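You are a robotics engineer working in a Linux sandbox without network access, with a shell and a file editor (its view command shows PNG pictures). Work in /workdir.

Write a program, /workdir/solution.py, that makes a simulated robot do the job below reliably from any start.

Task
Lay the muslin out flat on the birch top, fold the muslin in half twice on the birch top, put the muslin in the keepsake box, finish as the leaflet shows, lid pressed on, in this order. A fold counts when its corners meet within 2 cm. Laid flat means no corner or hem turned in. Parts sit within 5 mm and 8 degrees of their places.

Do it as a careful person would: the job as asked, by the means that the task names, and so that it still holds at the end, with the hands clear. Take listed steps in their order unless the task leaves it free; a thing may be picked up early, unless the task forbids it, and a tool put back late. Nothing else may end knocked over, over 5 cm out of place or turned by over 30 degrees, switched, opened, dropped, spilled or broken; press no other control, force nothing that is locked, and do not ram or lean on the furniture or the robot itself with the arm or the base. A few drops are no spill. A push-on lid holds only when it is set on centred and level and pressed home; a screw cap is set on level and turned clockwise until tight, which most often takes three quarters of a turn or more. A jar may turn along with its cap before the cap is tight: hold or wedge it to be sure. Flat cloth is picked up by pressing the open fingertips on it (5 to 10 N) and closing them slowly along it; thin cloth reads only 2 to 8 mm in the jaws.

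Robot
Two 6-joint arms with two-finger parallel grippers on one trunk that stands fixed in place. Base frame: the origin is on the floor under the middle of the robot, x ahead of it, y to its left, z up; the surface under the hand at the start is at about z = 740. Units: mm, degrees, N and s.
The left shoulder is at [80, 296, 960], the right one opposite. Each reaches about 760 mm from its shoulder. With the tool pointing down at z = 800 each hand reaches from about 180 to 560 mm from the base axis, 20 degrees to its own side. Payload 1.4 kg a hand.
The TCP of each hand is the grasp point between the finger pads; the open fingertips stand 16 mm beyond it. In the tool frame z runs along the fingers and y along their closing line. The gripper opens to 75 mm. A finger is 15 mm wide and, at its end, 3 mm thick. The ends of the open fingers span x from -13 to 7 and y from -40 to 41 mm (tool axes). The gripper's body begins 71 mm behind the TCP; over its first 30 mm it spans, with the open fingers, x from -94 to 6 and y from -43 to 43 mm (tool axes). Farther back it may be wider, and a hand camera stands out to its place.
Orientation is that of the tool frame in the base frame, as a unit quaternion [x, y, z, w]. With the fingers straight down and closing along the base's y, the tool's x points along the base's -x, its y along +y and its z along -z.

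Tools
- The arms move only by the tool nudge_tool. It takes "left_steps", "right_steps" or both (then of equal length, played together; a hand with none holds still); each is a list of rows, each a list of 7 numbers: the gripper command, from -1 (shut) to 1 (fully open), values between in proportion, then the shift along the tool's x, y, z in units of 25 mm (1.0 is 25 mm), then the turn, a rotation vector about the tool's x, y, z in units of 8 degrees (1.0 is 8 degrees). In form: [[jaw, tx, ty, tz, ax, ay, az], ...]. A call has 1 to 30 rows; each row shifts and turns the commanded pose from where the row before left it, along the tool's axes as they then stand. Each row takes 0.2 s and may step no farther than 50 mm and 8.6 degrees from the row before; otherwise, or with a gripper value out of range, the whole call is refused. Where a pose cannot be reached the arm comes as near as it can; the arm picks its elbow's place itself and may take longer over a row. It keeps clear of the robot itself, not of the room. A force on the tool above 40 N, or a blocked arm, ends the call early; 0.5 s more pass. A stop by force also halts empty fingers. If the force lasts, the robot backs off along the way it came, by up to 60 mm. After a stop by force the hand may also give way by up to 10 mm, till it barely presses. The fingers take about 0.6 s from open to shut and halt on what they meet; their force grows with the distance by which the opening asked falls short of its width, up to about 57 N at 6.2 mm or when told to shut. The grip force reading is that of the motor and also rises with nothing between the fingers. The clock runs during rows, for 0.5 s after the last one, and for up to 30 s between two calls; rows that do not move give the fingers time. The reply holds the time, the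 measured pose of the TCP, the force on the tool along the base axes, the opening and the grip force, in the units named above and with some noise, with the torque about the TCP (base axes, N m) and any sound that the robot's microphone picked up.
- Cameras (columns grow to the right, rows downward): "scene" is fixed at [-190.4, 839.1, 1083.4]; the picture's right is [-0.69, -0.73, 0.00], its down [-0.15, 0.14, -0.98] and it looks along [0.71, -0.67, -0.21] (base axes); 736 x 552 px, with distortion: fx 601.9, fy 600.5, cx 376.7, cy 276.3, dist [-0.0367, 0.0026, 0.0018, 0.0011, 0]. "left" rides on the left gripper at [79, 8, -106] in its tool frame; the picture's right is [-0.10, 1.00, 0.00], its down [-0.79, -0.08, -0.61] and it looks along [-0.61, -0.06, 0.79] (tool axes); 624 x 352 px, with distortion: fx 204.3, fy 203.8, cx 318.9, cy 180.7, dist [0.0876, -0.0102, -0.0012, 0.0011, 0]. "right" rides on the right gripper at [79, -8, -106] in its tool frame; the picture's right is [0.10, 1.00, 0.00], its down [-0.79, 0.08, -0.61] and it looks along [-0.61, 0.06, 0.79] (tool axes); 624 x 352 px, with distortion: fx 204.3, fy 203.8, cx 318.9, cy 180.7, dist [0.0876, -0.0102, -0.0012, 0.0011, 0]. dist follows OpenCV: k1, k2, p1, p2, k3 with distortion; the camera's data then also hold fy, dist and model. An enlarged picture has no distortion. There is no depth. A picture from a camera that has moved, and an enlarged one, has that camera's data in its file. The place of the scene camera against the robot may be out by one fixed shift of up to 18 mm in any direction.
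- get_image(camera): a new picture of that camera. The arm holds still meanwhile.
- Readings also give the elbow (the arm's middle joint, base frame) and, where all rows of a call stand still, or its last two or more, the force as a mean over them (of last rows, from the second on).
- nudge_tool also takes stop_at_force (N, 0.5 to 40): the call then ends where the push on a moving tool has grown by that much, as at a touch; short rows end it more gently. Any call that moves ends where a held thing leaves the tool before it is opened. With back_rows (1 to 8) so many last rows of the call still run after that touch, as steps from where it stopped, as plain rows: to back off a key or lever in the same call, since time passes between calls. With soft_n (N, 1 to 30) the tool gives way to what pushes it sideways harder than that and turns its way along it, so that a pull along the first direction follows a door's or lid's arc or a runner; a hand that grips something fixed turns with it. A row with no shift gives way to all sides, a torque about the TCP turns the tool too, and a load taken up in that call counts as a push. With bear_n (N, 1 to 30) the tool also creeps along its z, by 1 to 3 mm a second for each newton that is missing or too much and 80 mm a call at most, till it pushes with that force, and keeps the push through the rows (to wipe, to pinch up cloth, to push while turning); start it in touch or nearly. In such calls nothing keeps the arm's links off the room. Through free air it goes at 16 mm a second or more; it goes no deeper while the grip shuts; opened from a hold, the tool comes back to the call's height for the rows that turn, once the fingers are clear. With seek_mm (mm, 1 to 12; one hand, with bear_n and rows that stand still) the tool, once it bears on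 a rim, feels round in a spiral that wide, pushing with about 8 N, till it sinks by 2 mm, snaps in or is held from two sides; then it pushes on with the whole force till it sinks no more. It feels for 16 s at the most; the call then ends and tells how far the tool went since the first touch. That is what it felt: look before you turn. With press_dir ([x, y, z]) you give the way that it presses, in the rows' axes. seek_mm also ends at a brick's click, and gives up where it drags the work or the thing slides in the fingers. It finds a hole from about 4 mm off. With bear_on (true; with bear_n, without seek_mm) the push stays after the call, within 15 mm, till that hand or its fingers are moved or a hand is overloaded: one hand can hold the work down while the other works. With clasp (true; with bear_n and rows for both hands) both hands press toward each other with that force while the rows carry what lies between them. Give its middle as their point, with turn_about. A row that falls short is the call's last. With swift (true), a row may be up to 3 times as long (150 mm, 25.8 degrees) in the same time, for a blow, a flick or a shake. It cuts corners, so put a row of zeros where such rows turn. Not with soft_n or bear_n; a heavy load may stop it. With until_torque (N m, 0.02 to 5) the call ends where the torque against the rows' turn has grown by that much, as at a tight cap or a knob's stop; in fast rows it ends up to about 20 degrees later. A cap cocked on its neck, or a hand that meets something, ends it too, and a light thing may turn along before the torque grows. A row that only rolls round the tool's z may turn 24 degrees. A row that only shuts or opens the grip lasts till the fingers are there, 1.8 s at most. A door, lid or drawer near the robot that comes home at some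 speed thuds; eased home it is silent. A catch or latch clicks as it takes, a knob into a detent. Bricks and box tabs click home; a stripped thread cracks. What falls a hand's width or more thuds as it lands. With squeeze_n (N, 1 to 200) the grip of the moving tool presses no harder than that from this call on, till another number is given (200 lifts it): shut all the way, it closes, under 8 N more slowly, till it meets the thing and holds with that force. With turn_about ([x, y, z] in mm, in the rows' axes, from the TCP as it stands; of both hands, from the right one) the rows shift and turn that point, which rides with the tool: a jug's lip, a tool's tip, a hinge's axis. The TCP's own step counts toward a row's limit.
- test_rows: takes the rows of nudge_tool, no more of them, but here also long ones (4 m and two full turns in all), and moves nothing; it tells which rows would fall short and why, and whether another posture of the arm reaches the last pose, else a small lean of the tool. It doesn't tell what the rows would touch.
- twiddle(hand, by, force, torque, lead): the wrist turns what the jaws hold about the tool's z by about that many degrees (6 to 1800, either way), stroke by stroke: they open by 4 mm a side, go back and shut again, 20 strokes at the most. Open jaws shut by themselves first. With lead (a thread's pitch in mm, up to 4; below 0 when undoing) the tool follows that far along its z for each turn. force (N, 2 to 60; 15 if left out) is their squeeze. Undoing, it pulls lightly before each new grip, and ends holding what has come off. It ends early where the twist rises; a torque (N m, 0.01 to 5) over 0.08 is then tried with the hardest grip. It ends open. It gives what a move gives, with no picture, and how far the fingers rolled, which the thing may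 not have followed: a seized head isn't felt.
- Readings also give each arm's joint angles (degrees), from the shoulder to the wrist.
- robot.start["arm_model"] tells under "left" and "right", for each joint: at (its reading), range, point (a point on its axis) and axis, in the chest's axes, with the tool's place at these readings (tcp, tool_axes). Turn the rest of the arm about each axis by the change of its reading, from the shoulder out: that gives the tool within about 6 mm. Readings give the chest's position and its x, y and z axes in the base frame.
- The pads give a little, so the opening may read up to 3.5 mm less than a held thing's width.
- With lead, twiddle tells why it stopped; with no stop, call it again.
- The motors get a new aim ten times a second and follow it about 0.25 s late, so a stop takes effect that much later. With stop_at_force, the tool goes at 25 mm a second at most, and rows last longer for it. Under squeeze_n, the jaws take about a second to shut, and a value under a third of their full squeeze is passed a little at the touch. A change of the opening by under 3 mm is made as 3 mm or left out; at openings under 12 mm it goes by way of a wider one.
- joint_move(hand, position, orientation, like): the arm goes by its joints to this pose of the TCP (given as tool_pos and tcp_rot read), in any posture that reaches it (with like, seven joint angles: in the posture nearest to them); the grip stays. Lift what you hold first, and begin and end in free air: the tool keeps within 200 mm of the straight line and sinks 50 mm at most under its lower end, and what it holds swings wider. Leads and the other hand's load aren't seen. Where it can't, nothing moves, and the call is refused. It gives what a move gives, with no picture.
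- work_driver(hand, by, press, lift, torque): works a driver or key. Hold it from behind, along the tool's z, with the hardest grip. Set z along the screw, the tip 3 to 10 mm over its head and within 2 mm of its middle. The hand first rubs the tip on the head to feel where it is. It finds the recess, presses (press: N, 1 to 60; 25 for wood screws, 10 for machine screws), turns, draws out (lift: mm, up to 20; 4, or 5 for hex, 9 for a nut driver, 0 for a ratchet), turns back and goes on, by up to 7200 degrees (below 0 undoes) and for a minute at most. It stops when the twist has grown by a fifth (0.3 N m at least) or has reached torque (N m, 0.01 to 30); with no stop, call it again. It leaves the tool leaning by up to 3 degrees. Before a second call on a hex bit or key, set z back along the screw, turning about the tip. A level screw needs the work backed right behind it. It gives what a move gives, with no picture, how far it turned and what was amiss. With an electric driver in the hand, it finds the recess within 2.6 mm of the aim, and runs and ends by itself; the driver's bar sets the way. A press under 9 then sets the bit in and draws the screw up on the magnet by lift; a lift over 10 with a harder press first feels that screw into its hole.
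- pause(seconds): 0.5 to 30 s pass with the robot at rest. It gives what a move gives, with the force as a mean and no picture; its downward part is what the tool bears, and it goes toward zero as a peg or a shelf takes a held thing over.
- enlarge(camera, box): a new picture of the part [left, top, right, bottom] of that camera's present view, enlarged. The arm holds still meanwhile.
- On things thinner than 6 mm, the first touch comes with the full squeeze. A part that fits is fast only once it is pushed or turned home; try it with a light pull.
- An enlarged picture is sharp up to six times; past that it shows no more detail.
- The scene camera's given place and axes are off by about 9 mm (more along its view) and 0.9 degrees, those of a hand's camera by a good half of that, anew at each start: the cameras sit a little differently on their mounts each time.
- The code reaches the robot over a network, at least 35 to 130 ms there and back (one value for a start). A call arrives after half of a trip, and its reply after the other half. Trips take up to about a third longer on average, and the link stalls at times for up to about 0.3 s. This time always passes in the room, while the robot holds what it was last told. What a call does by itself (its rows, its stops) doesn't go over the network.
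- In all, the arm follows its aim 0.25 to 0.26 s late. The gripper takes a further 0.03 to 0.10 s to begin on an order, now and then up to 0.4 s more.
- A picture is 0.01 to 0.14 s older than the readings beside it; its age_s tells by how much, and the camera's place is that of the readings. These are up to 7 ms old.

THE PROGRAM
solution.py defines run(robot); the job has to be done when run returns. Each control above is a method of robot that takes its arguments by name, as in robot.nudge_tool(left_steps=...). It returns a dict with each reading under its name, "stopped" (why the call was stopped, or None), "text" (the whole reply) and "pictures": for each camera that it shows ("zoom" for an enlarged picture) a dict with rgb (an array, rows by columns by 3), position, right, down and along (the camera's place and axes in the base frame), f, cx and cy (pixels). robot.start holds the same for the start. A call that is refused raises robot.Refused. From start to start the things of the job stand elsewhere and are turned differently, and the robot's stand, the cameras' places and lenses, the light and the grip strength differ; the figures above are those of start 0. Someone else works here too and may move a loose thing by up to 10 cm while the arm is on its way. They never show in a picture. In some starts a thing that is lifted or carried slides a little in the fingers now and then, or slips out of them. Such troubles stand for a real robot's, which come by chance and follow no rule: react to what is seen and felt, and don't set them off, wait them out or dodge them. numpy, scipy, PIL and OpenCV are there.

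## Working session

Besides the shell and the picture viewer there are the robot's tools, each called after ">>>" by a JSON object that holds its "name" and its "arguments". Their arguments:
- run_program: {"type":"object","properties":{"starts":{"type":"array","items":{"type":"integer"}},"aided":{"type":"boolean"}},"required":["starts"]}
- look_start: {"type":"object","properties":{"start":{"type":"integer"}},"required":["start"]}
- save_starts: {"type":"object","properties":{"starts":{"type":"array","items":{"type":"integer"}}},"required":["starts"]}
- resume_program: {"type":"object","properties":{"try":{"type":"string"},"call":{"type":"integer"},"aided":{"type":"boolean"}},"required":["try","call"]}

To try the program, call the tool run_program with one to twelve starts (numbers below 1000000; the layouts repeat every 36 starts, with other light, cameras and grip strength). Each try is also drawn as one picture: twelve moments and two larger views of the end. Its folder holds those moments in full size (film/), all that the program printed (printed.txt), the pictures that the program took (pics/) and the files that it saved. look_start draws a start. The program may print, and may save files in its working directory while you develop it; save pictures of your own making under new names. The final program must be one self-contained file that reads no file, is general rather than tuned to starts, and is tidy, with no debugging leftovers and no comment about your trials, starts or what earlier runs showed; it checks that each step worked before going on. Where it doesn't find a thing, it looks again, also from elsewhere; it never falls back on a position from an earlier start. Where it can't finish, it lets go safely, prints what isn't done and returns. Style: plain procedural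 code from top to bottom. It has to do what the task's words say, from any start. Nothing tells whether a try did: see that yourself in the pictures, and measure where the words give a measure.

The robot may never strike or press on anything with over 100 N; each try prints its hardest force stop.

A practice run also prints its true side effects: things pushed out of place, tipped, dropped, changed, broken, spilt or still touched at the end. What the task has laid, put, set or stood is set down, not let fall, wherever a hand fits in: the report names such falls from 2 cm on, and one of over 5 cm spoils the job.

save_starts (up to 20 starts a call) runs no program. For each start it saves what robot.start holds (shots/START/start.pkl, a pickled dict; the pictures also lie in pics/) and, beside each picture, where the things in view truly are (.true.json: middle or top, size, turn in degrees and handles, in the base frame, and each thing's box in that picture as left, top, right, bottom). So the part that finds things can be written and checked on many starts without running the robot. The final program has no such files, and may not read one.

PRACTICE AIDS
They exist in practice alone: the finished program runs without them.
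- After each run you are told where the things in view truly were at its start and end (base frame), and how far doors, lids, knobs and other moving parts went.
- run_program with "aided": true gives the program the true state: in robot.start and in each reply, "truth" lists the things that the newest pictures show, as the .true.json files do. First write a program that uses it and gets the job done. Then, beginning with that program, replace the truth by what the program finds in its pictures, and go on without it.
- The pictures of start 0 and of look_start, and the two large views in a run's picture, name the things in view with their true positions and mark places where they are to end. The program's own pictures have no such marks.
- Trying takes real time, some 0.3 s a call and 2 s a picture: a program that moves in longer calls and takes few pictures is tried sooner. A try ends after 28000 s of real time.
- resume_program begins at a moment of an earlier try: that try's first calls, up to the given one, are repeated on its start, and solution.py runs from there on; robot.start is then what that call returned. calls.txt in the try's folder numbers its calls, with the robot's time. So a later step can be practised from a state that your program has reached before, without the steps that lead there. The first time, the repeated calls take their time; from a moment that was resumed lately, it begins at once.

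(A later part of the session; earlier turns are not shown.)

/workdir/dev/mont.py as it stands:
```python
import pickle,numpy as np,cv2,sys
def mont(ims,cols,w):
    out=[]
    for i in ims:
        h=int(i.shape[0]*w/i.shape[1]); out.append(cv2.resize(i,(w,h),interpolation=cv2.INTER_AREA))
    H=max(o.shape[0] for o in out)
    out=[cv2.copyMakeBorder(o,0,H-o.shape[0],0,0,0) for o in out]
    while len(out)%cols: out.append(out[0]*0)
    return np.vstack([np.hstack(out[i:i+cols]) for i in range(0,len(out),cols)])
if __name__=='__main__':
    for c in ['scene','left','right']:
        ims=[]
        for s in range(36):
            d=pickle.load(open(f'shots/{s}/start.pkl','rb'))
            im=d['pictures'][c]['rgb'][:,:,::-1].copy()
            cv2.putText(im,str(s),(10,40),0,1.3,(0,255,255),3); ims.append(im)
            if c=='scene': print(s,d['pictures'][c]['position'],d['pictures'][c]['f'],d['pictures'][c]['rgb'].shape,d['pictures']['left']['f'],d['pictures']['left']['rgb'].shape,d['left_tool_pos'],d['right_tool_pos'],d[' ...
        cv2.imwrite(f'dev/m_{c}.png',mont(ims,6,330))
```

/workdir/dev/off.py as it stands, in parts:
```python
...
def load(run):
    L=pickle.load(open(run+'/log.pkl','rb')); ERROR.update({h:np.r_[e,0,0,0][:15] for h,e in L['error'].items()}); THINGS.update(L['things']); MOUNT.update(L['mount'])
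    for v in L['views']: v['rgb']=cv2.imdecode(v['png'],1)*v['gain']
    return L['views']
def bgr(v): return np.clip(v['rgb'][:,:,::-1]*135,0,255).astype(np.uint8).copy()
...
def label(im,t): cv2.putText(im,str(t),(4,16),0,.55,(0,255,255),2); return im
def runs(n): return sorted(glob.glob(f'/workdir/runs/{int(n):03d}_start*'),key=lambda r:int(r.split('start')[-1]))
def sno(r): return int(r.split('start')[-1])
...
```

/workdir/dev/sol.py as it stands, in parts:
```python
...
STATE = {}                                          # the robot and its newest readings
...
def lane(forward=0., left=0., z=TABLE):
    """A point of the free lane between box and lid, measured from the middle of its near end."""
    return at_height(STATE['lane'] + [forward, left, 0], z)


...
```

View /workdir/dev/a-1.png

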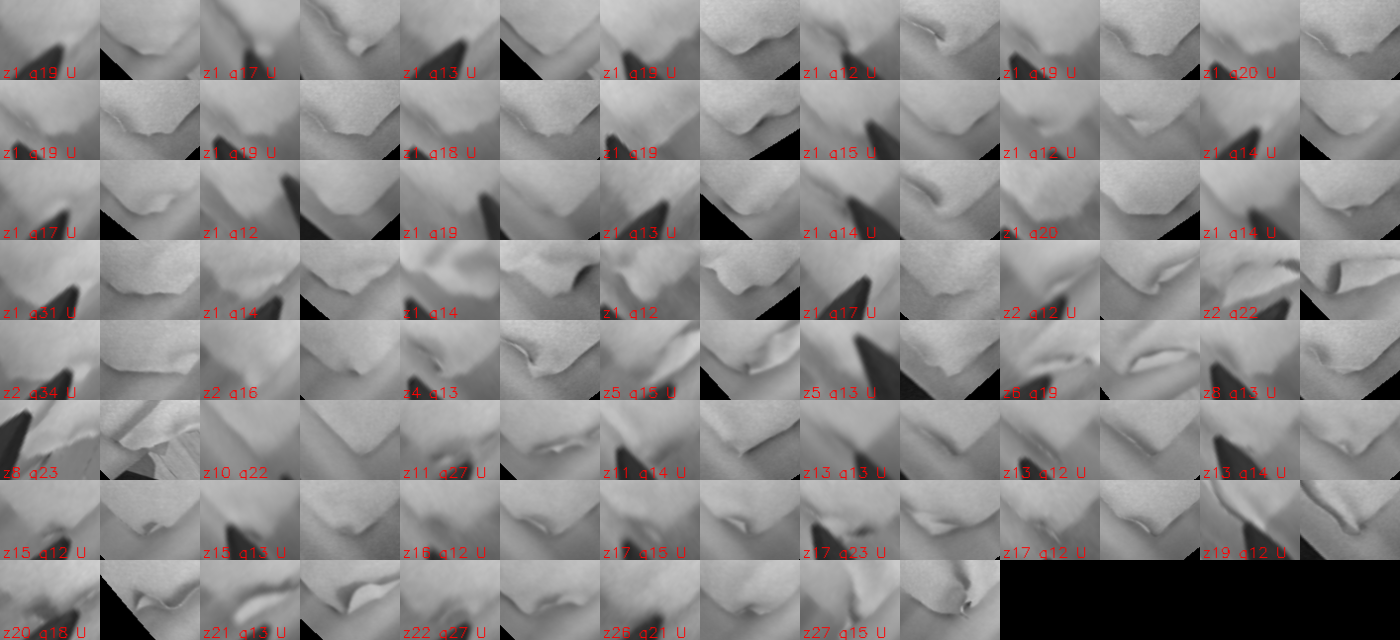

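View /workdir/dev/a1.png

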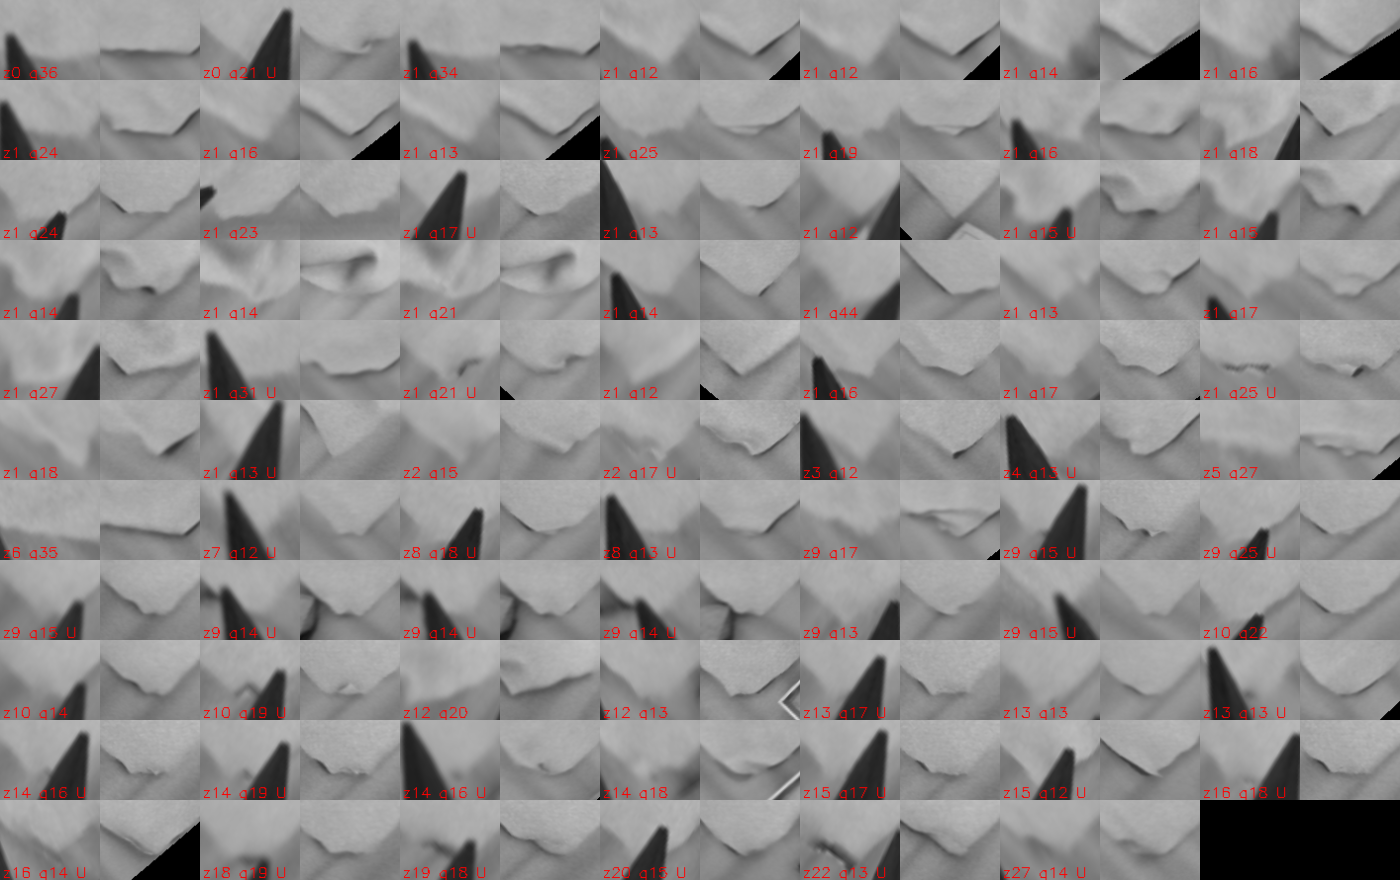

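```bash
cd /workdir/dev; cat > t108.py <<'E'
from off import *
out=pickle.load(open('t107.pkl','rb'))
ii,jj=np.mgrid[:out[0]['ims'][0].shape[0],:out[0]['ims'][0].shape[1]]; rad=np.hypot(ii-25,jj-50)
def feat(o,k,er,R,kind):
    im,gm=o['ims'][k],o['gm'][k]; med=np.median(im[gm]) if gm.any() else 1
    fing=cv2.dilate(np.uint8(im<.42*med),np.ones((15,15),np.uint8))>0
    m=(cv2.erode(np.uint8(gm&(o['gm'][0]|(o['ims'][0]<.42*med))&o['gm'][1]),np.ones((er,er),np.uint8))>0)&~fing&(rad<R)
    if m.sum()<40: return 0
    if kind=='shade': return 1-np.percentile(im[m],3)/med
    s=np.hypot(*np.gradient(cv2.GaussianBlur(np.log(im+.05),(0,0),1.)))
    return np.percentile(s[m],97)*10
def auc(a,b): return np.mean(np.array(a)[:,None]>np.array(b))
for end in (-1,1):
    S=[o for o in out if o['end']==end and o['gap']>11]
    top=[o for o in S if o['d'][2]>=6]; und=[o for o in S if o['d'][2]<=2]
    print('end',end,len(top),len(und),'present',np.mean([o['su'] for o in top]),np.mean([o['su'] for o in und]))
    for kind in ('shade','slope'):
      for er in (3,5,9,13):
        print(kind,er,[ '%.2f'%auc([feat(o,k,er,R,kind) for o in top],[feat(o,k,er,R,kind) for o in und]) for k in (0,1) for R in (18,30)])
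    par=lambda o:(o['gm'][0]&~o['gm'][1]&(rad<25)).sum()
    print('parallax',auc([par(o) for o in top],[par(o) for o in und]))
E
python3 t108.py
```

```text
end -1 47 62 present 0.8085106382978723 0.6129032258064516
shade 3 ['0.74', '0.74', '0.85', '0.84']
shade 5 ['0.73', '0.73', '0.86', '0.86']
shade 9 ['0.68', '0.65', '0.84', '0.86']
shade 13 ['0.55', '0.61', '0.73', '0.79']
slope 3 ['0.73', '0.80', '0.60', '0.69']
slope 5 ['0.73', '0.80', '0.77', '0.79']
slope 9 ['0.69', '0.75', '0.84', '0.83']
slope 13 ['0.54', '0.67', '0.75', '0.83']
parallax 0.5727522306108442
end 1 70 85 present 0.7714285714285715 0.23529411764705882
shade 3 ['0.69', '0.66', '0.60', '0.57']
shade 5 ['0.69', '0.65', '0.65', '0.62']
shade 9 ['0.64', '0.62', '0.69', '0.66']
shade 13 ['0.57', '0.57', '0.70', '0.68']
slope 3 ['0.62', '0.58', '0.48', '0.48']
slope 5 ['0.66', '0.62', '0.50', '0.48']
slope 9 ['0.69', '0.66', '0.57', '0.51']
slope 13 ['0.60', '0.62', '0.63', '0.56']
parallax 0.5231932773109244
```

```bash
cd /workdir/dev; cat >> t108.py <<'E'
print()
S=[o for o in out if o['end']==-1 and o['gap']>9]
def f2(o):
    im,gm=o['ims'][1],o['gm'][1]; g=cv2.erode(np.uint8(gm),np.ones((5,5),np.uint8))>0
    return np.percentile(im[g&(rad<30)],3)/np.median(im[g])
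for lo,hi in ((0,2),(3,5),(6,10),(11,40)):
    v=np.array([f2(o) for o in S if lo<=o['d'][2]<=hi]); print(lo,hi,len(v),[ '%.2f'%np.mean(v<t) for t in (.74,.78,.82,.85,.88,.9)])
E
python3 t108.py | tail -4; cd ..; grep -B12 -A6 'passed its limit' runs/129_start12/out.txt | cut -c1-260; grep -B6 -A4 'passed its limit' runs/129_start8/out.txt | cut -c1-260; grep -h '!!' runs/129*/out.txt | grep -v 'meet the other' | cut -c1-330 | sed 's/\[[0-9]* t[0-9]*\]//' | head -20
```

```text
0 2 84 ['0.26', '0.36', '0.49', '0.67', '0.82', '0.90']
3 5 13 ['0.69', '0.69', '0.69', '0.85', '1.00', '1.00']
6 10 25 ['0.44', '0.48', '0.56', '0.68', '1.00', '1.00']
11 40 67 ['0.84', '0.94', '0.97', '0.99', '1.00', '1.00']
[36 t50]   recognise tray True 0.91 ([168, 157], [168, 159], 0.35) err [ 0.6 -2.8 -1.5] yaw 0.3 tilt 0/0
[40 t54]   recognise tin True 0.82 ([52, 60], [53, 60], 0.28) err [ 1.4 -3.6 -2.3] yaw 1.0 tilt 1/0
[44 t59]   recognise brick True 0.96 ([31, 9], [62, 29], -0.11) err [ 0.7 -4.3 -3. ] yaw 0.1 tilt 1/0
[48 t64]   recognise lid True 0.93 ([127, 132], [129, 132], 0.24) err [-1.5  0.4 -1.1] yaw 0.3 tilt 0/0
[48 t64]    plan right lid (array([ 401.5, -176.5,  787.4]), array([18.,  0.,  0.]), (27.5, 53.5)) err [-1.5  0.4 -1.1] yaw 0.3 tilt 0/0 ([127, 132], [129, 132], 0.24)
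[50 t66]    plan right lid (array([ 401.7, -177.5,  786.8]), array([18.,  0.,  0.]), (27.5, 53.5)) err [-1.4 -0.5 -1.7] yaw 0.0 tilt 1/0 ([127, 132, 76], [129, 132, 77], 0.32)
[61 t75]   take right lid True 26.6 [-2.   0.3 43.7]
[84 t94]   !! nudge_tool ['stopped in row 1 (right hand): the force on the tool passed its limit at 41 N (the readings are from after the stop); the commanded pose is now the measured one'] ['lower', 'move', '<genexpr>', 'send', 'send'] ('right', array([ 11.1,
[87 t98]   set_down -> True ['right', 'lid']
[92 t102]   recognise box True 1.0 ([142, 133], [142, 140], -0.08) err [-1.   3.1  0.2] yaw -0.1 tilt 0/0
[113 t126]   recognise box True 0.75 ([126, 125], [130, 127], 0.26) err [1.3 3.3 0.4] yaw 0.1 tilt 0/0
[114 t128] MARK lane
[116 t130]    brink 0.015873015873015872 4.380952380952381 0.23809523809523814
[119 t134] look 0 muslin (390,89,1) (411,-9,0) (523,19,1) (496,148,1) 0.23 828.0 {}
[403 t527]    area 0.69 size [267.1 209.4] tips [([362, -32], 0.8), ([576, 125], 0.4), ([448, 258], 2.6), ([258, 88], 0.3)]
[422 t549]    dragged -90 8 54 [ 0.7 -2.9 -0.6] [-0.4 -0.1  0. ] slopes [-0.1 -0.1 -0.1  0.1 -0.1 -0.2 -0.3 -0.5 -0.4 -0.2 -0.2] F [(24, 13), (24, 13), (24, 13), (24, 12), (24, 12), (24, 12)]
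[423 t551]   drag_muslin -> True []
[426 t554] look 13 muslin (538,200,1) (392,-16,1) (280,46,3) (388,260,17) 0.61 763.0 {}
[426 t554] MARK look13
[426 t554]    area 0.61 size [192.8 265.6] tips [([281, 48], 0.5), ([408, -28], 1.1), ([556, 189], 1.7), ([388, 257], 3.0)]
[436 t564]   !! nudge_tool ['stopped in row 3 (left hand): the force on the tool passed its limit at 40 N (the readings are from after the stop); the commanded pose is now the measured one'] ['g', 'pinch', 'close_on_cloth', 'send', 'send'] ('left', array([-47.
[437 t566]    held [1.8, 2.7] [1.4, 1.4]
[437 t566]   pinch True [(1.8, 34.9), (2.7, 18.0)] (array([290.,  53., 756.]), -44, 38) (array([404., -17., 757.]), 147, 26)
[448 t577]   span 220 [(1.8, 35.2), (2.7, 17.8)]
[453 t587]   shake_out -> True [False]
   !! nudge_tool ['stopped in row 4 (left hand): the arm was blocked (arm near the other arm); the commanded pose is now the measured one'] ['unroll_hem', 'let_go', '<genexpr>', 'send', 'send'] ('left', array([-42.8, -34.4, 155.9,  27.5, -11.3,  55. ]), array([ 37.6,  -2.9,   0. , 168.2, -13.2,  98.1, -59.1])) ('right'
   !! nudge_tool ['stopped in row 1 (right hand): the force on the tool passed its limit at 41 N (the readings are from after the stop); the commanded pose is now the measured one'] ['lower', 'move', '<genexpr>', 'send', 'send'] ('right', array([ 11.1,  26.8, 133.8,  12.2,  -1. ,  10.6]), array([ 11.5,  19.5,   0. , 129.
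   !! joint_move ['the left forearm leant on something, up to 5 N'] ['let_go', '<genexpr>', 'send', 'send', 'renew_aim']
   !! nudge_tool ['stopped in row 3 (left hand): the held thing left the tool; the commanded pose is now the measured one'] ['pinch', 'move_both', '<genexpr>', 'send', 'send'] ('left', array([-16.6,  31.2, 116.6,  30.4,   9.6,  64.6]), array([ 16.9,  32. ,   0. , 117.1,  30.2,  80.8, -64.2])) ('right', array([ 42.9,  4
   !! nudge_tool ['stopped in row 8 (left hand): the held thing left the tool; the commanded pose is now the measured one'] ['g', 'pinch', 'close_on_cloth', 'send', 'send'] ('left', array([-17.4,  33.4, 121.3,  26.4,  10.9,  71.6]), array([ 17.3,  30.7,   0. , 120.2,  28.2,  80.2, -71.4])) ('right', array([ 47.4,  44.7
   !! nudge_tool ['stopped in row 9 (left hand): the held thing left the tool; the commanded pose is now the measured one'] ['uncurl', 'move', '<genexpr>', 'send', 'send'] ('left', array([ 14.7,  46.4, 161.4, -82.9,  67. , -64. ]), array([-10.5,  16.9,   0. , 154.4, -12.3,  47.3,  40.9]))
   !! nudge_tool ["left hand out of reach, approached as far as the arm can: row 11 (row 11: the arm would meet the robot's body; short by 4.0 mm and 4.0 degrees)"] ['uncurl', 'move', '<genexpr>', 'send', 'send'] ('left', array([ 17.9,  45.3, 163.4, -82.8,  67.5, -58. ]), array([-16.7,  21.8,   0. , 160.1, -32.3,  35.7
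   !! nudge_tool ["left hand out of reach, approached as far as the arm can: row 1 (row 1: the arm would meet the robot's body; short by 4.0 mm and 1.0 degrees)"] ['uncurl', 'move', '<genexpr>', 'send', 'send'] ('left', array([ 14.7,  20.7, 155.4, -12.3,  37.4, -32.5]), array([-16.7,  21.7,   0. , 160.1, -32.3,  35.8, 
   !! nudge_tool ["left hand out of reach, approached as far as the arm can: row 2 (row 2: the arm would meet the robot's body; short by 4.0 mm and 1.0 degrees)"] ['home_in', 'move_both', '<genexpr>', 'send', 'send'] ('left', array([ 15.2,  20.4, 156.1, -14.3,  40.1, -32.6]), array([-16.3,  20.9,   0. , 158.2, -20.9,  
   !! nudge_tool ['stopped in row 3 (left hand): the arm was blocked (arm near the other arm); the commanded pose is now the measured one'] ['unroll_hem', 'let_go', '<genexpr>', 'send', 'send'] ('left', array([-45.9, -34.1, 155.8,  27.6, -14.7,  50.2]), array([ 39.9,   0.6,   0. , 166.8, -16.5, 100.5, -55. ])) ('right'
   !! nudge_tool ['stopped in row 4 (left hand): the arm was blocked (arm near the other arm); the commanded pose is now the measured one'] ['unroll_hem', 'let_go', '<genexpr>', 'send', 'send'] ('left', array([-35.5, -14. , 136.8,  52.7,   6.2,  45.4]), array([ 32.8,  12.2,   0. , 140.2,  32. ,  83.5, -47.9])) ('right'
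   !! nudge_tool ['stopped in row 4 (left hand): the arm was blocked (arm near the other arm); the commanded pose is now the measured one'] ['unroll_hem', 'let_go', '<genexpr>', 'send', 'send'] ('left', array([-52.4, -33.3, 153. ,  33.3, -16.5,  37.5]), array([ 44.2,   0.7,   0. , 158.5,   2.2,  99.8, -44.3])) ('right'
   !! nudge_tool ['stopped in row 1 (right hand): the held thing left the tool; the commanded pose is now the measured one'] ['hang', 'move_both', '<genexpr>', 'send', 'send'] ('left', array([-26.4,  36.3,  44.3,  80.9,   4.5,  57.1]), array([ 26.7,  38. ,   0. ,  43. ,  82. ,  85.3, -56.7])) ('right', array([ 23.4,  3
   !! nudge_tool ['stopped in row 3 (left hand): the arm was blocked (arm near the other arm); the commanded pose is now the measured one'] ['unroll_hem', 'let_go', '<genexpr>', 'send', 'send'] ('left', array([-60.6,  -4.8, 131.2,  37.1, -11.7,  27.9]), array([ 56.4,  16.3,   0. , 135.8,  16.8,  99.8, -31.9])) ('right'
   !! nudge_tool ['stopped in row 5 (right hand): the held thing left the tool; the commanded pose is now the measured one'] ['unroll_hem', 'glide', '<genexpr>', 'send', 'send'] ('left', array([-47. ,  21.7, 140.8, -19.1, -22.8,  47.9]), array([ 50.9,  14.3,   0. , 139.5,   6.6, 101.6, -37.1])) ('right', array([ 44.4, 
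   !! nudge_tool ["left hand out of reach, approached as far as the arm can: row 11 (row 11: the arm would meet the robot's body; short by 3.0 mm and 4.0 degrees)"] ['uncurl', 'move', '<genexpr>', 'send', 'send'] ('left', array([ 15.8,  45.9, 162.1, -83.2,  65.5, -61. ]), array([-15.6,  24. ,   0. , 159.3, -33.5,  37.3
   !! nudge_tool ['stopped in row 7 (left hand): the held thing left the tool; the commanded pose is now the measured one'] ['g', 'pinch', 'close_on_cloth', 'send', 'send'] ('left', array([-12.4,  68.3,  51.8,  59.7,  10.3,  77.3]), array([ 12.5,  68.3,   0. ,  47.8,  62.5,  82. , -77.1])) ('right', array([ 25.6,  72.9
   !! nudge_tool ['stopped in row 4 (right hand): the held thing left the tool; the commanded pose is now the measured one'] ['carry', 'move', '<genexpr>', 'send', 'send'] ('right', array([ 12.6,  15.7, 122.6,  41.3,  -1.8,  -1.5]), array([ 13.5,  21.1,   0. , 115.6,  43.8,  88.1,  -1. ]))
   !! nudge_tool ['stopped in row 3 (left hand): the force on the tool passed its limit at 40 N (the readings are from after the stop); the commanded pose is now the measured one'] ['g', 'pinch', 'close_on_cloth', 'send', 'send'] ('left', array([-47.8,  27.2, 145.1, -26.9,  -4.5,  -3.8]), array([ 48. ,  23.9,   0. , 14
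   !! joint_move ['the left forearm leant on something, up to 4 N'] ['move_both', '<genexpr>', 'send', 'send', 'renew_aim']
```

```bash
cd /workdir; cat src/p4_parts.py
```

```text
# ---------------------------------------------------------------- finding the parts

STANDING = (10, 10, 2, 4, 4, 10)                    # how far a pose may be off: shifts and turns
FALLEN = (15, 15, 12, 15, 15, 15)
LEVEL = (15, 15, .7, .1, .1, 10)
IN_HAND = (4, 4, 3, 5, 5, 5)


def over(name, points, margin=0.):
    """Which points lie within a thing's outline, seen from above."""
    return np.all(abs((points - THINGS[name][0]) @ THINGS[name][1])[..., :2] < np.divide(SIZE[name][:2], 2) + margin, -1)


def resting_heights(name, points):
    """About how high a thing would stand at these points."""
    if name == 'box':
        return np.full(points.shape[:-1], TABLE)
    in_box = {'lid': 62, 'tray': 38}.get(name) or np.where('tray' in THINGS and over('tray', points), 44, 14)
    return TABLE + np.where(over('box', points), in_box, 3)


def roundness(view, pixels, radius):
    """How well the picture's edges run round each point of a grid, at that many cells from it."""
    slopes = [np.gradient(cv2.GaussianBlur(np.log(sample(view['rgb'][..., i], pixels) + .1), (0, 0), .6)) for i in (0, 2)]
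    field = sum((a + 1j * b) ** 2 for a, b in slopes) / (sum(a * a + b * b for a, b in slopes) + .002)
    local = ground((0, 0), (24, 24), 0, 1)[..., :2] @ [1, 1j]
    ring = (abs(abs(local) - radius) < .8) * np.exp(2j * np.angle(local))
    return sum(cv2.filter2D(part(field), -1, part(ring) / abs(ring).sum()) for part in (np.real, np.imag))


def search(name, views, target):
    """The pose in which a thing best explains the views, best near target, and how well (up to 1)."""
    size, step, own = np.array(SIZE[name]), 6. if COLOUR[name] == 'blue' else 2.5, COLOUR[name]
    grid = ground(target if name == 'box' else STATE['home'][0] + [55, -320, 0], (430, 970), TABLE, step)
    grid[..., 2] = resting_heights(name, grid)
    pixels = [project(view, grid + size[2] * (.5 if name == 'brick' else .95) * Z) for view in views]
    others = {'blue': ['wood'], 'red': ['wood', 'white', 'blue', 'green']}.get(own, ['wood', 'blue', 'green', 'red'])
    votes = np.array([np.where(sample(colour(view, own), at) > 0, 1, -1 * np.any(
        [sample(colour(view, hue), at) > 0 for hue in others], 0)) for view, at in zip(views, pixels)])
    evidence = np.float32(votes.sum(0) / np.maximum(abs(votes).sum(0), 1))
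    alike = {'box': 'lid', 'lid': 'box', 'tin': 'tray'}.get(name)
    if alike and not over('box', THINGS['tray' if name == 'tin' else 'lid'][0], 108 * (name != 'tin')):
        evidence[over(alike, grid)] = 0
    local, matches = ground((0, 0), [2 * step * np.ceil(size.max() * .75 / step + 6)] * 2, 0, step), {}
    for yaw in range(0, SYMMETRY[name], 6 if size.max() > 100 else 15):
        beyond = np.max((abs(local @ turn(yaw * Z)) - size / 2)[..., :2], -1) + step * (name == 'tin')
        inside, ring = beyond < 0, (beyond > 2 * step) & (beyond < 5 * step)
        pattern = np.float32(inside / inside.sum() - ring / ring.sum()) / 2
        matches[yaw] = cv2.filter2D(evidence, -1, pattern, borderType=cv2.BORDER_CONSTANT)
    if name == 'tin':
        rings = [cv2.dilate(roundness(view, at, size[0] / 2 / step), np.ones((3, 3))) for view, at in zip(views, pixels)]
        matches[0] = np.where(over('box', grid), np.mean(rings, 0) * (evidence > 0) * .8, matches[0])
    unlikely = np.maximum(distance(grid, target) - 120, 0) / 700
    yaw = max(matches, key=lambda yaw: np.max(matches[yaw] - unlikely))
    best = np.argmax(matches[yaw] - unlikely)
    return (grid.reshape(-1, 3)[best], turn(wrap(yaw, SYMMETRY[name]) * Z)), matches[yaw].flat[best]


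def fit(name, views, pose, spread, reaches=(9, 7, 5, 3, 3)):
    """Moves a pose until the thing's outline lies on its borders, in the last view's frame. None if they don't bear it out."""
    spread = np.r_[spread, .4, 1.5 * np.tile(BACKLASH, len(views) - 1)]
    x = np.zeros(len(spread))

    def eyes(x):
        return [camera(view, None, play) for view, play in zip(views, [*x[7:].reshape(-1, 6), 0])]

    def view_gaps(x):
        return [gaps(view, part, nudged(pose, x), eye) + x[6] for view, part, eye in zip(views, seen, eyes(x))]

    for reach in reaches:
        seen = [seen_borders(view, name, nudged(pose, x), eye, reach) for view, eye in zip(views, eyes(x))]
        x = improve(lambda x: (np.concatenate(view_gaps(x)), x / spread), x, reach / 5)
    counts = [np.sum(abs(gap) < 1.2) for gap in view_gaps(x)]
    STATE['fit'] = [int(c) for c in counts], [len(g) for g in view_gaps(x)], round(float(x[6]), 2)
    return nudged(pose, x) if counts[-1] >= 18 and min(counts) >= 8 and sum(counts) >= 20 * len(views) else None


def look(hand, target, yaw, back=135):
    """A picture, taken facing about along yaw, that shows the target just short of the fingertips."""
    tries = [(splay, pitch, roll) for splay in range(-45, 46, 15) for pitch in range(-32, 50, 8) for roll in (0, 12, 24)]
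    for splay, pitch, roll in sorted(tries, key=lambda option: np.dot(np.square(option), (1, 1, 2))):
        rotation = downward(yaw + splay, pitch, -roll)
        pose = target - rotation @ [25 - back / 3, 0, back], rotation
        if reachable(hand, pose, 5) and clear(pose, 75, 20):
            move(hand, pose, jaw=75, rest=2)
            break
    return picture(hand)


def doubt(name, pose):
    return LEVEL if name == 'box' else FALLEN if over('box', pose[0], SIZE[name][1] / 2) else STANDING


def recognise(name, views, target):
    pose, match = search(name, views, target)
    STATE['match'] = match
    guesses = [(pose[0], turn(yaw * Z) @ pose[1]) for yaw in range(0, 180, 45 if name == 'brick' else 180) if match > .5]
    if name != 'box' and name in THINGS and over('box', THINGS[name][0]):
        guesses.append(THINGS[name])
    fits = list(filter(None, (fit(name, views, guess, doubt(name, guess)) for guess in guesses)))
    if fits:
        THINGS[name] = max(fits, key=lambda pose: sum(len(seen_borders(view, name, pose, camera(view), 2)[0]) for view in views))
    return bool(fits)


def locate(hand, name):
    """Looks for a thing where it was last seen and then all over the hand's side. Gives the views that show it."""
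    home = STATE['home'][0]
    places = [(THINGS[name][0] + SIZE[name][2] / 2 * Z, 200 if COLOUR[name] == 'blue' else 135)] if name in THINGS else []
    places += [(home + [x, y, 0], 200) for y in {'left': (-260, 0), 'right': (-620, -340)}[hand] for x in (180, 30)]
    for target, back in places:
        views = [look(hand, target, azimuth(hand, target) / 2 + splay, back) for splay in (-20, 20)]
        if recognise(name, views, target):
            return views
    return None


# ---------------------------------------------------------------- carrying the parts

GRIPS = {                                           # how high the fingers end; the thing's width at each yaw of the hand
    'tray': (7, {0: 49.3, 180: 49.3}), 'brick': (13, {0: 25, 90: 45, 180: 25, 270: 45}),
    'tin': (12, dict.fromkeys(range(0, 360, 15), 41)), 'lid': (27, dict.fromkeys(range(0, 360, 15), 27.5))}


def upright(pose):
    return pose[0], turn(bearing(pose[1][:, 0]) * Z)


def facing(rotation):
    return bearing(rotation[:, 1]) - 90


def grasp_options(hand, name, final):
    """Ways of taking a thing, each with a cost: the hand's pose, the thing's width there, and the opening."""
    (height, widths), (position, rotation) = GRIPS[name], THINGS[name]
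    for side, width in widths.items():
        yaw = bearing(rotation[:, 0]) + side
        away, crosswise = wrap(yaw - azimuth(hand, position)), width > min(widths.values())
        if abs(away) > 115 or final and crosswise:
            continue
        ends = placed(height * Z, THINGS[name]) - 8 * (name == 'tray') * heading(yaw)
        cost = 400 * crosswise + (wrap(yaw) if final else away / 2) ** 2 / 10
        for pitch in range(-40, 41, 5):
            for roll in (0, -8, 8, -16, 16, -24, 24):
                axes = downward(yaw, pitch, roll)
                for room, extra in ((26, 0), (14, 300)):
                    yield cost + extra + pitch ** 2 + 6 * roll ** 2, (ends - axes @ [0, 0, FINGERTIP], axes), width, min(width + room, 75)


def plan(hand, name, goal, final):
    """A way of taking a thing, and the thing's pose at the goal, that the arm reaches with room to spare."""
    start = upright(THINGS[name])
    period = SYMMETRY[name] if final or COLOUR[name] in ('blue', 'white') else 15

    def free(pose, jaw):
        return reachable(hand, pose, 5) and reachable(hand, (pose[0] + 45 * Z, pose[1]), 2) and clear(pose, jaw, 3, name)

    for _, grasp, width, jaw in sorted(grasp_options(hand, name, final), key=lambda option: option[0]):
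        if free(grasp, jaw):
            spins = [goal[1] @ turn(k * Z) @ start[1].T for k in range(0, 360, period)]
            spin = min(spins, key=lambda spin: abs(wrap(facing(spin @ grasp[1]) - (not final) * azimuth(hand, goal[0]) / 2)))
            end = goal[0] + spin @ (grasp[0] - start[0]), spin @ grasp[1]
            if reachable(hand, end, 5) if final else free(end, jaw):
                return grasp, width, jaw, (goal[0], spin @ start[1])
    return None


def lower(hand, pose, beyond=0.):
    """Lowers the hand in short steps to that pose, or beyond it, till it is held up. Gives how much too high it stays."""
    before = where(hand)[0][2], aimed(hand)[0][2]
    while aimed(hand)[0][2] > before[1] - 13:
        z = where(hand)[0][2]
        rest = z - pose[0][2] + beyond
        step = min(rest, np.clip(rest - 30, 4, 12))
        if rest < 1.5 or not move(hand, corrected(hand, (at_height(pose[0], z - step), pose[1])), step=8):
            break
        if where(hand)[0][2] < before[0] - 2:
            before = where(hand)[0][2], aimed(hand)[0][2]
    return where(hand)[0][2] - pose[0][2]


def holds(hand):
    return JAW[hand] == 0 and abs(opening(hand) + 1 - STATE['width']) < 4.5


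def note_grasp(hand, pose):
    position, rotation = where(hand)
    STATE['grasp'] = rotation.T @ (pose[0] - position), rotation.T @ pose[1]


def in_hand(hand):
    """Where the held thing is."""
    pose = where(hand)
    return placed(STATE['grasp'][0], pose), pose[1] @ STATE['grasp'][1]


def hand_for(pose, above=0.):
    """The hand's pose that brings the held thing to that pose, or so far above it."""
    rotation = pose[1] @ STATE['grasp'][1].T
    return pose[0] + above * Z - rotation @ STATE['grasp'][0], rotation


def release(hand, room):
    """Stops pressing, opens the fingers by that much beyond the thing's width, and lifts them off it."""
    if aimed(hand)[0][2] < where(hand)[0][2] - 4:
        move(hand, where(hand), step=12)
    grip([hand], min(STATE['width'] + room, 75))
    lift([hand], 30, step=10)
    lift([hand], 60)


def take(hand, name, goal, final=False):
    """Finds a thing and takes it. Gives the pose that it is to have at the goal, or None."""
    views = locate(hand, name)
    way = views and plan(hand, name, goal, final)
    if not way:
        return None
    grasp, _, jaw, _ = way
    move(hand, raised(hand, grasp, 100), raised(hand, grasp, 50), jaw=jaw, rest=2)
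    seen = fit(name, views + [picture(hand)], THINGS[name], doubt(name, THINGS[name]), (5, 3, 3))
    if not seen:
        return None
    THINGS[name] = seen
    grasp, STATE['width'], jaw, goal = plan(hand, name, goal, final) or way
    move(hand, raised(hand, grasp, 50), raised(hand, grasp, 30), step=20, jaw=jaw)
    if lower(hand, grasp) < 5:
        grip([hand], 0)
        note_grasp(hand, upright(seen))
    if holds(hand):
        return goal
    release(hand, jaw - STATE['width'])
    return None


def carry(hand, name, *poses):
    """Moves the hand through these poses. False, with the hand lifted, if the thing has slipped out of it."""
    for pose in poses:
        move(hand, leaning(hand, *pose), step=22)
        position, rotation = upright(in_hand(hand))
        THINGS[name] = at_height(position, resting_heights(name, position)), rotation
        if not holds(hand):
            release(hand, 20)
            return False
    return True


def set_down(hand, name, goal):
    """Carries the held thing low over the table to that pose and sets it down."""
    height = 90 if over('box', THINGS[name][0], SIZE[name][1] / 2) else 42
    up = at_height(aimed(hand)[0], hand_for(goal, height)[0][2]), aimed(hand)[1]
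    if not carry(hand, name, up, hand_for(goal, height), hand_for(goal, 18)):
        return False
    lower(hand, hand_for(goal), 12)
    release(hand, 20)
    THINGS[name] = goal
    return True


def bring(name, spot):
    """Sets a thing down at that spot, with the hand on its side or else with the other one."""
    for attempt in range(7):
        hand = HANDS[bool(THINGS[name][0][1] < STATE['middle'][1] + 50) != (attempt % 3 == 2)]
        goal = take(hand, name, (spot, np.eye(3)))
        done = goal and set_down(hand, name, goal)
        park(hand)
        if done:
            return
    raise RuntimeError(f'the {name} could not be moved')


# ---------------------------------------------------------------- packing

SEATS = {'tray': (70.8, 0, 36), 'tin': (69.5, 0, 39.5), 'brick': (69, 81.2, 39.5), 'lid': (0, 0, 55)}
HOVER = {'tray': 48, 'tin': 30, 'brick': 30, 'lid': 42}


def seat(name, like=None):
    """A part's place in the box, turned as nearly like that pose as its symmetry allows."""
    yaw = wrap(bearing(THINGS['box'][1][:, 0]), 90)
    spin = 0 if like is None else bearing(like[1][:, 0]) - yaw
    position = placed(SEATS[name], (THINGS['box'][0], turn(yaw * Z)))
    return position, turn((yaw + spin - wrap(spin, SYMMETRY[name])) * Z)


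def look_at_held(name):
    """Notes from a picture how the held part truly sits in the hand. Gives that view."""
    view = picture('left')
    seen = fit(name, [view], in_hand('left'), IN_HAND)
    if seen:
        note_grasp('left', seen)
    say('    held', bool(seen), STATE['fit'], STATE['grasp'][0])
    return view


def insert(name, goal):
    """Lines the held part up over its place and lowers it. True if it has come down all the way."""
    for _ in range(4):
        home_in({'left': hand_for(goal, HOVER[name])}, .8, 2)
        THINGS['box'] = fit('box', [look_at_held(name)], THINGS['box'], (1.5, 4, .5, .1, .1, 1)) or THINGS['box']
        goal = seat(name, goal)
        say('   off', in_hand('left')[0] - goal[0], turn_vector(in_hand('left')[1] @ goal[1].T), 'box', STATE['fit'], THINGS['box'][0])
        if np.all(abs(in_hand('left')[0] - goal[0])[:2] < [2, .6]) or not holds('left'):
            break
    short = 4 * (name == 'brick')                   # the fingers don't fit into the brick's compartment
    high = holds('left') and lower('left', hand_for(goal, short), 0 if short else 10)
    say('   lowered', high, in_hand('left')[0] - goal[0]); picture('left'); report(name)
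    return holds('left') and -7 < high < 3.5


def hook_lid(goal):
    """Lowers the tilted lid's near right corner past the box's, draws it against the box, and levels it there."""
    def hand_at(across, height, tilt):
        return hand_for((goal[0] + [across, across, height], turn(tilt * unit(X - Y)) @ goal[1]))

    move('left', hand_at(-6, 42, 5))
    home_in({'left': hand_at(-6, 42, 5)}, 2, 2)
    look_at_held('lid')
    lower('left', hand_at(-6, 19, 5))
    say('   hook', in_hand('left')[0] - goal[0], turn_vector(in_hand('left')[1] @ goal[1].T)); picture('left'); report('lid')
    for way in ((-2, 19, 5), (2, 19, 5), (5, 19, 5), (6, 16, 4), (7, 13, 2.5), (8, 10, 1), (9, 7, 0), (9, 4, 0)):
        move('left', corrected('left', hand_at(*way)), step=8)
        say('    way', way, in_hand('left')[0] - goal[0], turn_vector(in_hand('left')[1] @ goal[1].T))
    high = holds('left') and lower('left', (at_height(where('left')[0], hand_at(0, 0, 0)[0][2]), hand_at(0, 0, 0)[1]), 10)
    say('   lowered', high, in_hand('left')[0] - goal[0]); picture('left'); report('lid')
    THINGS['box'] = at_height(in_hand('left')[0], TABLE), THINGS['box'][1]
    return holds('left') and high < 2


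def press_home():
    """Pushes the held lid down, harder and harder, until it snaps on."""
    for _ in range(8):
        if STATE['snapped'] or not shift('left', -8 * Z, step=8, rest=1):
            break
    say('   pressed', where('left')[0] - aimed('left')[0], STATE['reply']['left_wrist_force'])
    return STATE['snapped']


def seated(name):
    """Whether the part is seen to sit in its place."""
    views = [look('left', seat(name)[0] + SIZE[name][2] * Z, yaw, 170 if name == 'lid' else 120) for yaw in (-25, 15)]
    THINGS['box'] = fit('box', views, THINGS['box'], LEVEL) or THINGS['box']
    goal = seat(name)
    seen = fit(name, views, goal, (3, 3, 4, 6, 6, 4), (6, 4, 3, 3))
    say('   seated?', STATE['fit'], seen and (seen[0] - goal[0], turn_vector(seen[1] @ goal[1].T))); report(name, 'PACKED')
    THINGS[name] = seen or goal
    return bool(seen) and np.linalg.norm(seen[0] - goal[0]) < 5 and np.linalg.norm(turn_vector(seen[1] @ goal[1].T)) < 7


def pack(name):
    """Takes a part with the left hand and sets it in its place. True if it then sits there."""
    goal = take('left', name, seat(name), True)
    if not goal:
        return False
    hover = hand_for(goal, 97 - SEATS[name][2])
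    if not carry('left', name, raised('left', aimed('left'), 25)):
        return False
    look_at_held(name)
    beside = hover[0] + (placed([0, -125 - SIZE[name][1] / 2, 0], THINGS['box']) - goal[0])[1] * Y
    if not carry('left', name, (beside, hover[1]), hover):
        return False
    for _ in range(3):
        if not carry('left', name, hand_for(goal, HOVER[name])):
            return False
        if hook_lid(goal) and press_home() if name == 'lid' else insert(name, goal):
            release('left', 6)
            return seated(name) and (name != 'lid' or STATE['snapped'])
    if holds('left'):
        set_down('left', name, (STATE['middle'], goal[1]))
    return False


def put_in_place(name):
    for _ in range(6):
        if distance(THINGS[name][0], STATE['middle']) > 40:
            bring(name, STATE['middle'])
        locate('left', 'box')
        done = pack(name) or over('box', THINGS[name][0]) and name != 'lid' and seated(name)
        park('left')
        if done:
            return
    raise RuntimeError(f'the {name} is not in its place')
```

```bash
cd /workdir/dev; cat > t109.py <<'E'
from off import *
ims=[]
for s,k in [(69,0),(49,0),(49,2),(5,4),(57,1),(52,0)]:
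    V=load(f'../runs/129_start{s}'); idx=[i for i,v in enumerate(V) if 'unroll_hem' in v['tag'] or 'note_hem' in v['tag']]
    G=[idx[i:i+10] for i in range(0,len(idx),10)][k]
    STATE.update(pickle.load(open(f'../runs/129_start{s}/log.pkl','rb'))['state'])
    for j in (0,4,6,8): ims.append(label(cv2.resize(bgr(V[G[j]]),(280,200)),f'{s}.{k} '+['hover','sweep','shut','bent','laid'][j//2]))
    ims.append(cv2.resize(top(V[G[-1]+1],lane(60),(280,400),743),(280,200)))
cv2.imwrite('a.png',mont(ims,5,280))
E
python3 t109.py
```

```text
(no output)
```

View /workdir/dev/a.png

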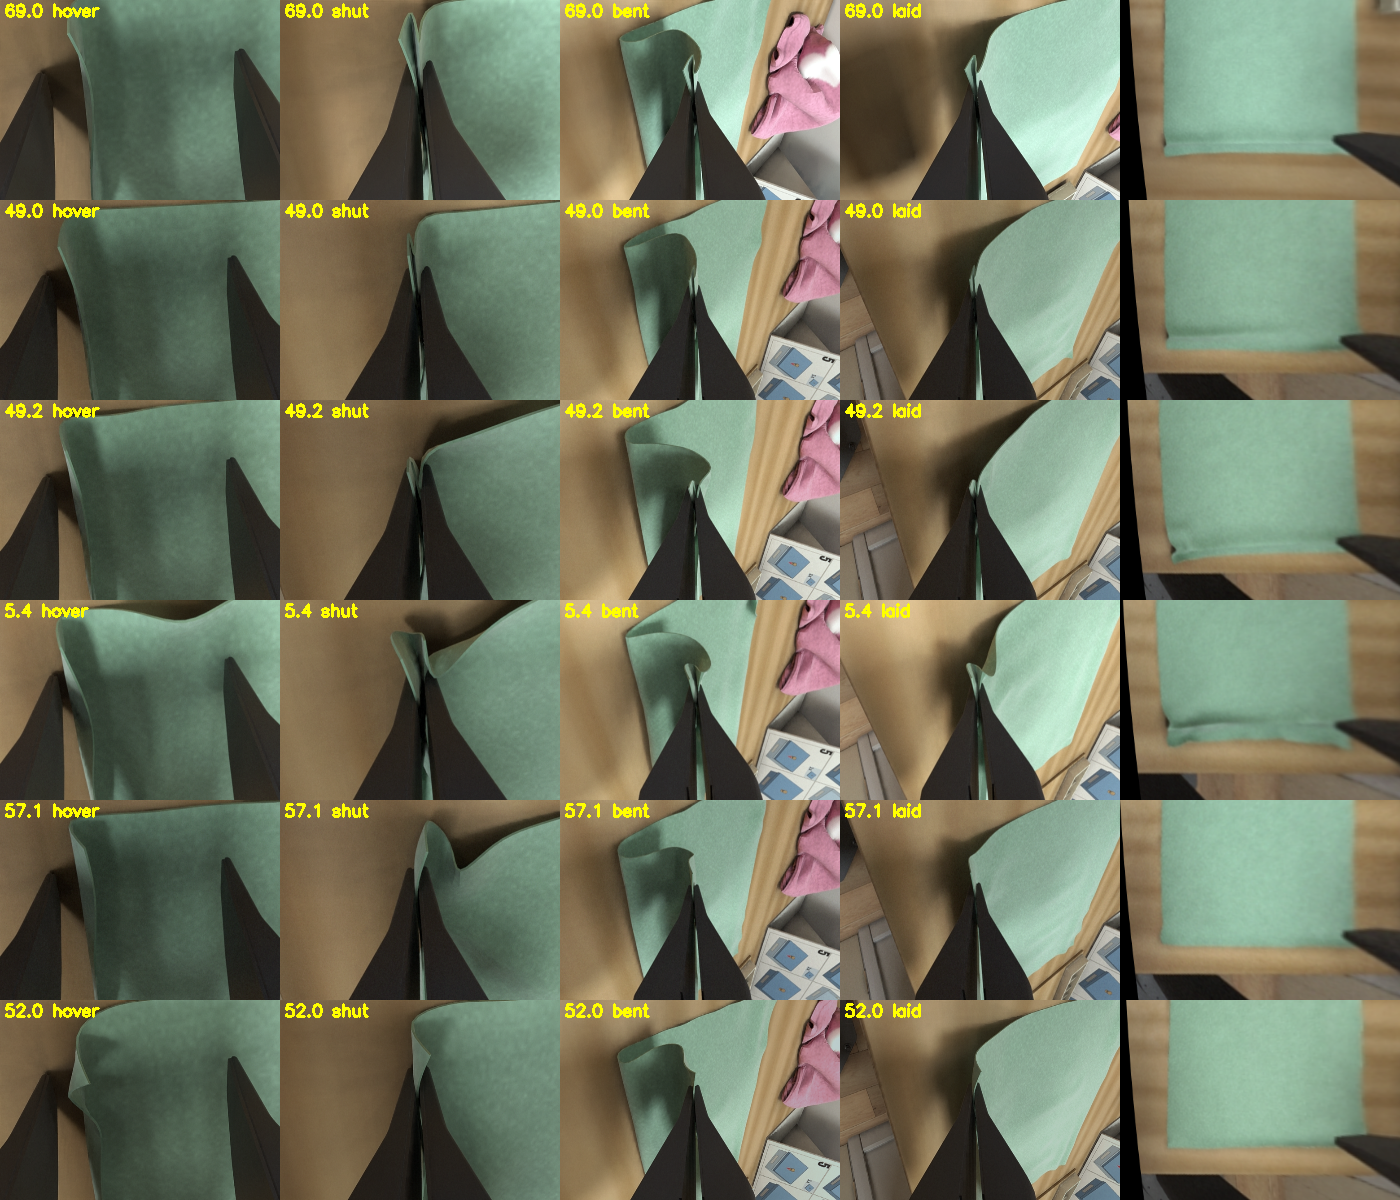

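```bash
cd /workdir/dev; cat > t110.py <<'E'
from off import *
import re
for r in runs(129):
    cur=None; last=None
    for l in open(r+'/out.txt'):
        if ' look ' in l and 'muslin' in l:
            o=float(l.split(') ')[-1].split()[0])
            if cur and len(cur)>=6:
                P=cur[0]; 
                if min(P[0][5],P[1][5])>8: print(sno(r),last,'->',o,'|',*['z %.1f dz %s slope %.1f c %d,%d shutc %d,%d w %.1f |'%(P[h][1],np.array([c[h][1]-P[h][1] for c in cur[1:6]]),cur[3][h][3],*P[h][4:6],cur[5][h][4]-cur[5][h][0],cur[5][h][5],cur[5][h][2]) for h in (0,1)])
            cur=None; last=o
        if ' HEM ' in l:
            v=[[float(x) for x in m] for m in re.findall(r'in (-?\d+) z (-?[\d.]+) w (-?[\d.]+) slope (-?[\d.]+) corner (-?\d+),(-?\d+)',l)]
            cur=(cur or [])+[v]
E
python3 t110.py
```

```text
5 0.95 -> 0.97 | z 1.3 dz [0.7 1.  0.7 0.6 0.7] slope 3.3 c 13,13 shutc 0,15 w 2.1 | z 1.3 dz [0.8 0.9 0.7 0.1 2.4] slope 3.5 c 2,15 shutc 1,20 w 1.8 |
5 0.83 -> 0.88 | z 1.7 dz [0.5 0.4 0.9 0.3 0.4] slope 3.1 c -4,20 shutc 0,28 w 2.1 | z 1.0 dz [0.9 0.7 1.5 0.8 0.8] slope 3.3 c 4,16 shutc 0,30 w 1.8 |
5 0.95 -> 0.95 | z 1.2 dz [0.9 0.7 0.7 0.4 0.7] slope 3.2 c 11,16 shutc 0,25 w 2.1 | z 1.3 dz [0.8 0.8 0.6 0.6 1. ] slope 3.2 c -4,12 shutc 1,23 w 1.8 |
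5 0.95 -> 0.9 | z 1.2 dz [0.7 0.4 0.7 0.6 1.7] slope 2.9 c -2,13 shutc -5,19 w 2.7 | z 1.3 dz [0.8 0.6 0.6 0.1 0.5] slope 3.3 c 2,9 shutc 1,25 w 2.1 |
12 0.89 -> 0.97 | z 1.0 dz [1.1 0.7 0.8 0.7 0.9] slope 3.1 c 20,15 shutc 0,28 w 2.4 | z -0.7 dz [1.2 1.3 1.1 0.9 4.2] slope 2.8 c 16,19 shutc -10,35 w 1.8 |
12 0.86 -> 0.88 | z 1.4 dz [0.8 0.8 1.  0.5 0.8] slope 3.1 c 13,19 shutc 1,28 w 2.2 | z -0.8 dz [1.1 1.2 1.1 0.8 1. ] slope 2.9 c 28,12 shutc 3,10 w 2.7 |
42 0.85 -> 0.89 | z 1.4 dz [1.  0.7 0.6 1.1 1.2] slope 1.9 c 13,11 shutc 1,17 w 2.7 | z 2.0 dz [0.6 0.5 0.8 0.7 0.5] slope 3.6 c 10,18 shutc 5,26 w 3.1 |
42 0.95 -> 0.96 | z 1.2 dz [1.1 1.1 0.9 0.5 0.9] slope 3.7 c 3,17 shutc -3,12 w 2.0 | z 1.9 dz [0.9 0.9 0.7 0.5 0.6] slope 3.3 c 22,13 shutc 5,11 w 1.2 |
49 0.96 -> 0.95 | z 0.2 dz [1.9 1.7 1.8 1.4 1.8] slope 1.9 c 0,15 shutc -2,15 w 2.4 | z 1.2 dz [0.9 1.  1.1 0.5 1.2] slope 3.4 c 6,14 shutc 2,15 w 2.4 |
49 0.94 -> 0.94 | z 1.4 dz [1.3 1.4 1.5 0.8 1.3] slope 3.3 c 3,15 shutc 0,21 w 2.4 | z 1.2 dz [1.1 1.1 1.4 1.  1. ] slope 3.7 c 2,14 shutc -4,14 w 2.4 |
49 0.93 -> 0.98 | z 0.9 dz [1.  1.1 1.3 0.9 1.1] slope 2.5 c 6,16 shutc 0,16 w 1.6 | z 1.2 dz [1.1 1.3 1.3 0.9 1.2] slope 3.6 c 7,15 shutc 0,14 w 4.4 |
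49 0.94 -> 0.92 | z 0.5 dz [1.4 1.3 1.3 1.2 1.4] slope 2.2 c 2,16 shutc -1,19 w 2.8 | z 1.0 dz [1.1 1.  1.1 1.1 1.5] slope 2.5 c 7,15 shutc 3,19 w 2.4 |
52 0.84 -> 0.84 | z 1.1 dz [0.8 0.8 0.6 0.2 1.1] slope 2.4 c 30,17 shutc 1,27 w 3.7 | z 0.8 dz [1.1 0.8 1.1 0.4 0.7] slope 3.4 c 32,13 shutc 5,5 w 2.5 |
52 0.84 -> 0.88 | z 1.1 dz [1.2 1.2 0.9 0.6 0.7] slope 2.4 c 21,20 shutc -2,33 w 1.9 | z 1.5 dz [1.1 0.7 0.8 0.8 0.6] slope 3.1 c 28,11 shutc 7,9 w 1.9 |
57 0.97 -> 0.98 | z 1.3 dz [1.  0.9 0.9 0.8 0.8] slope 2.4 c 15,13 shutc 0,13 w 1.7 | z -0.4 dz [1.1 0.8 1.  1.  1.4] slope 2.9 c 4,14 shutc -8,14 w 1.4 |
57 0.96 -> 0.99 | z 1.8 dz [1.  1.1 0.8 0.6 3.2] slope 2.5 c 7,12 shutc 5,17 w 1.7 | z 0.2 dz [0.8 0.3 0.9 0.9 1.7] slope 3.6 c 7,14 shutc 2,17 w 1.7 |
57 0.89 -> 0.87 | z 2.0 dz [1.2 0.9 0.6 0.6 1. ] slope 2.7 c 25,24 shutc 1,17 w 2.2 | z 0.4 dz [0.8 0.7 1.1 0.7 0.9] slope 2.9 c 24,13 shutc -8,20 w 2.2 |
57 0.93 -> 0.97 | z 1.5 dz [0.9 1.  1.1 0.7 2.6] slope 3.3 c 12,13 shutc 1,15 w 1.7 | z 0.0 dz [0.9 0.6 0.8 0.8 2.4] slope 2.8 c 5,13 shutc 1,17 w 1.7 |
57 0.89 -> 0.84 | z 1.6 dz [1.1 0.9 0.8 0.6 1. ] slope 2.4 c 25,20 shutc 1,11 w 2.4 | z 0.2 dz [1.2 0.7 1.3 0.5 1. ] slope 3.3 c -6,24 shutc 2,17 w 2.4 |
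69 0.97 -> 0.94 | z 1.1 dz [0.6 0.2 0.6 0.4 0.5] slope 2.8 c 3,15 shutc -6,15 w 2.2 | z -0.2 dz [1.1 0.3 0.8 0.6 0.7] slope 2.6 c 9,10 shutc 0,13 w 2.2 |
```

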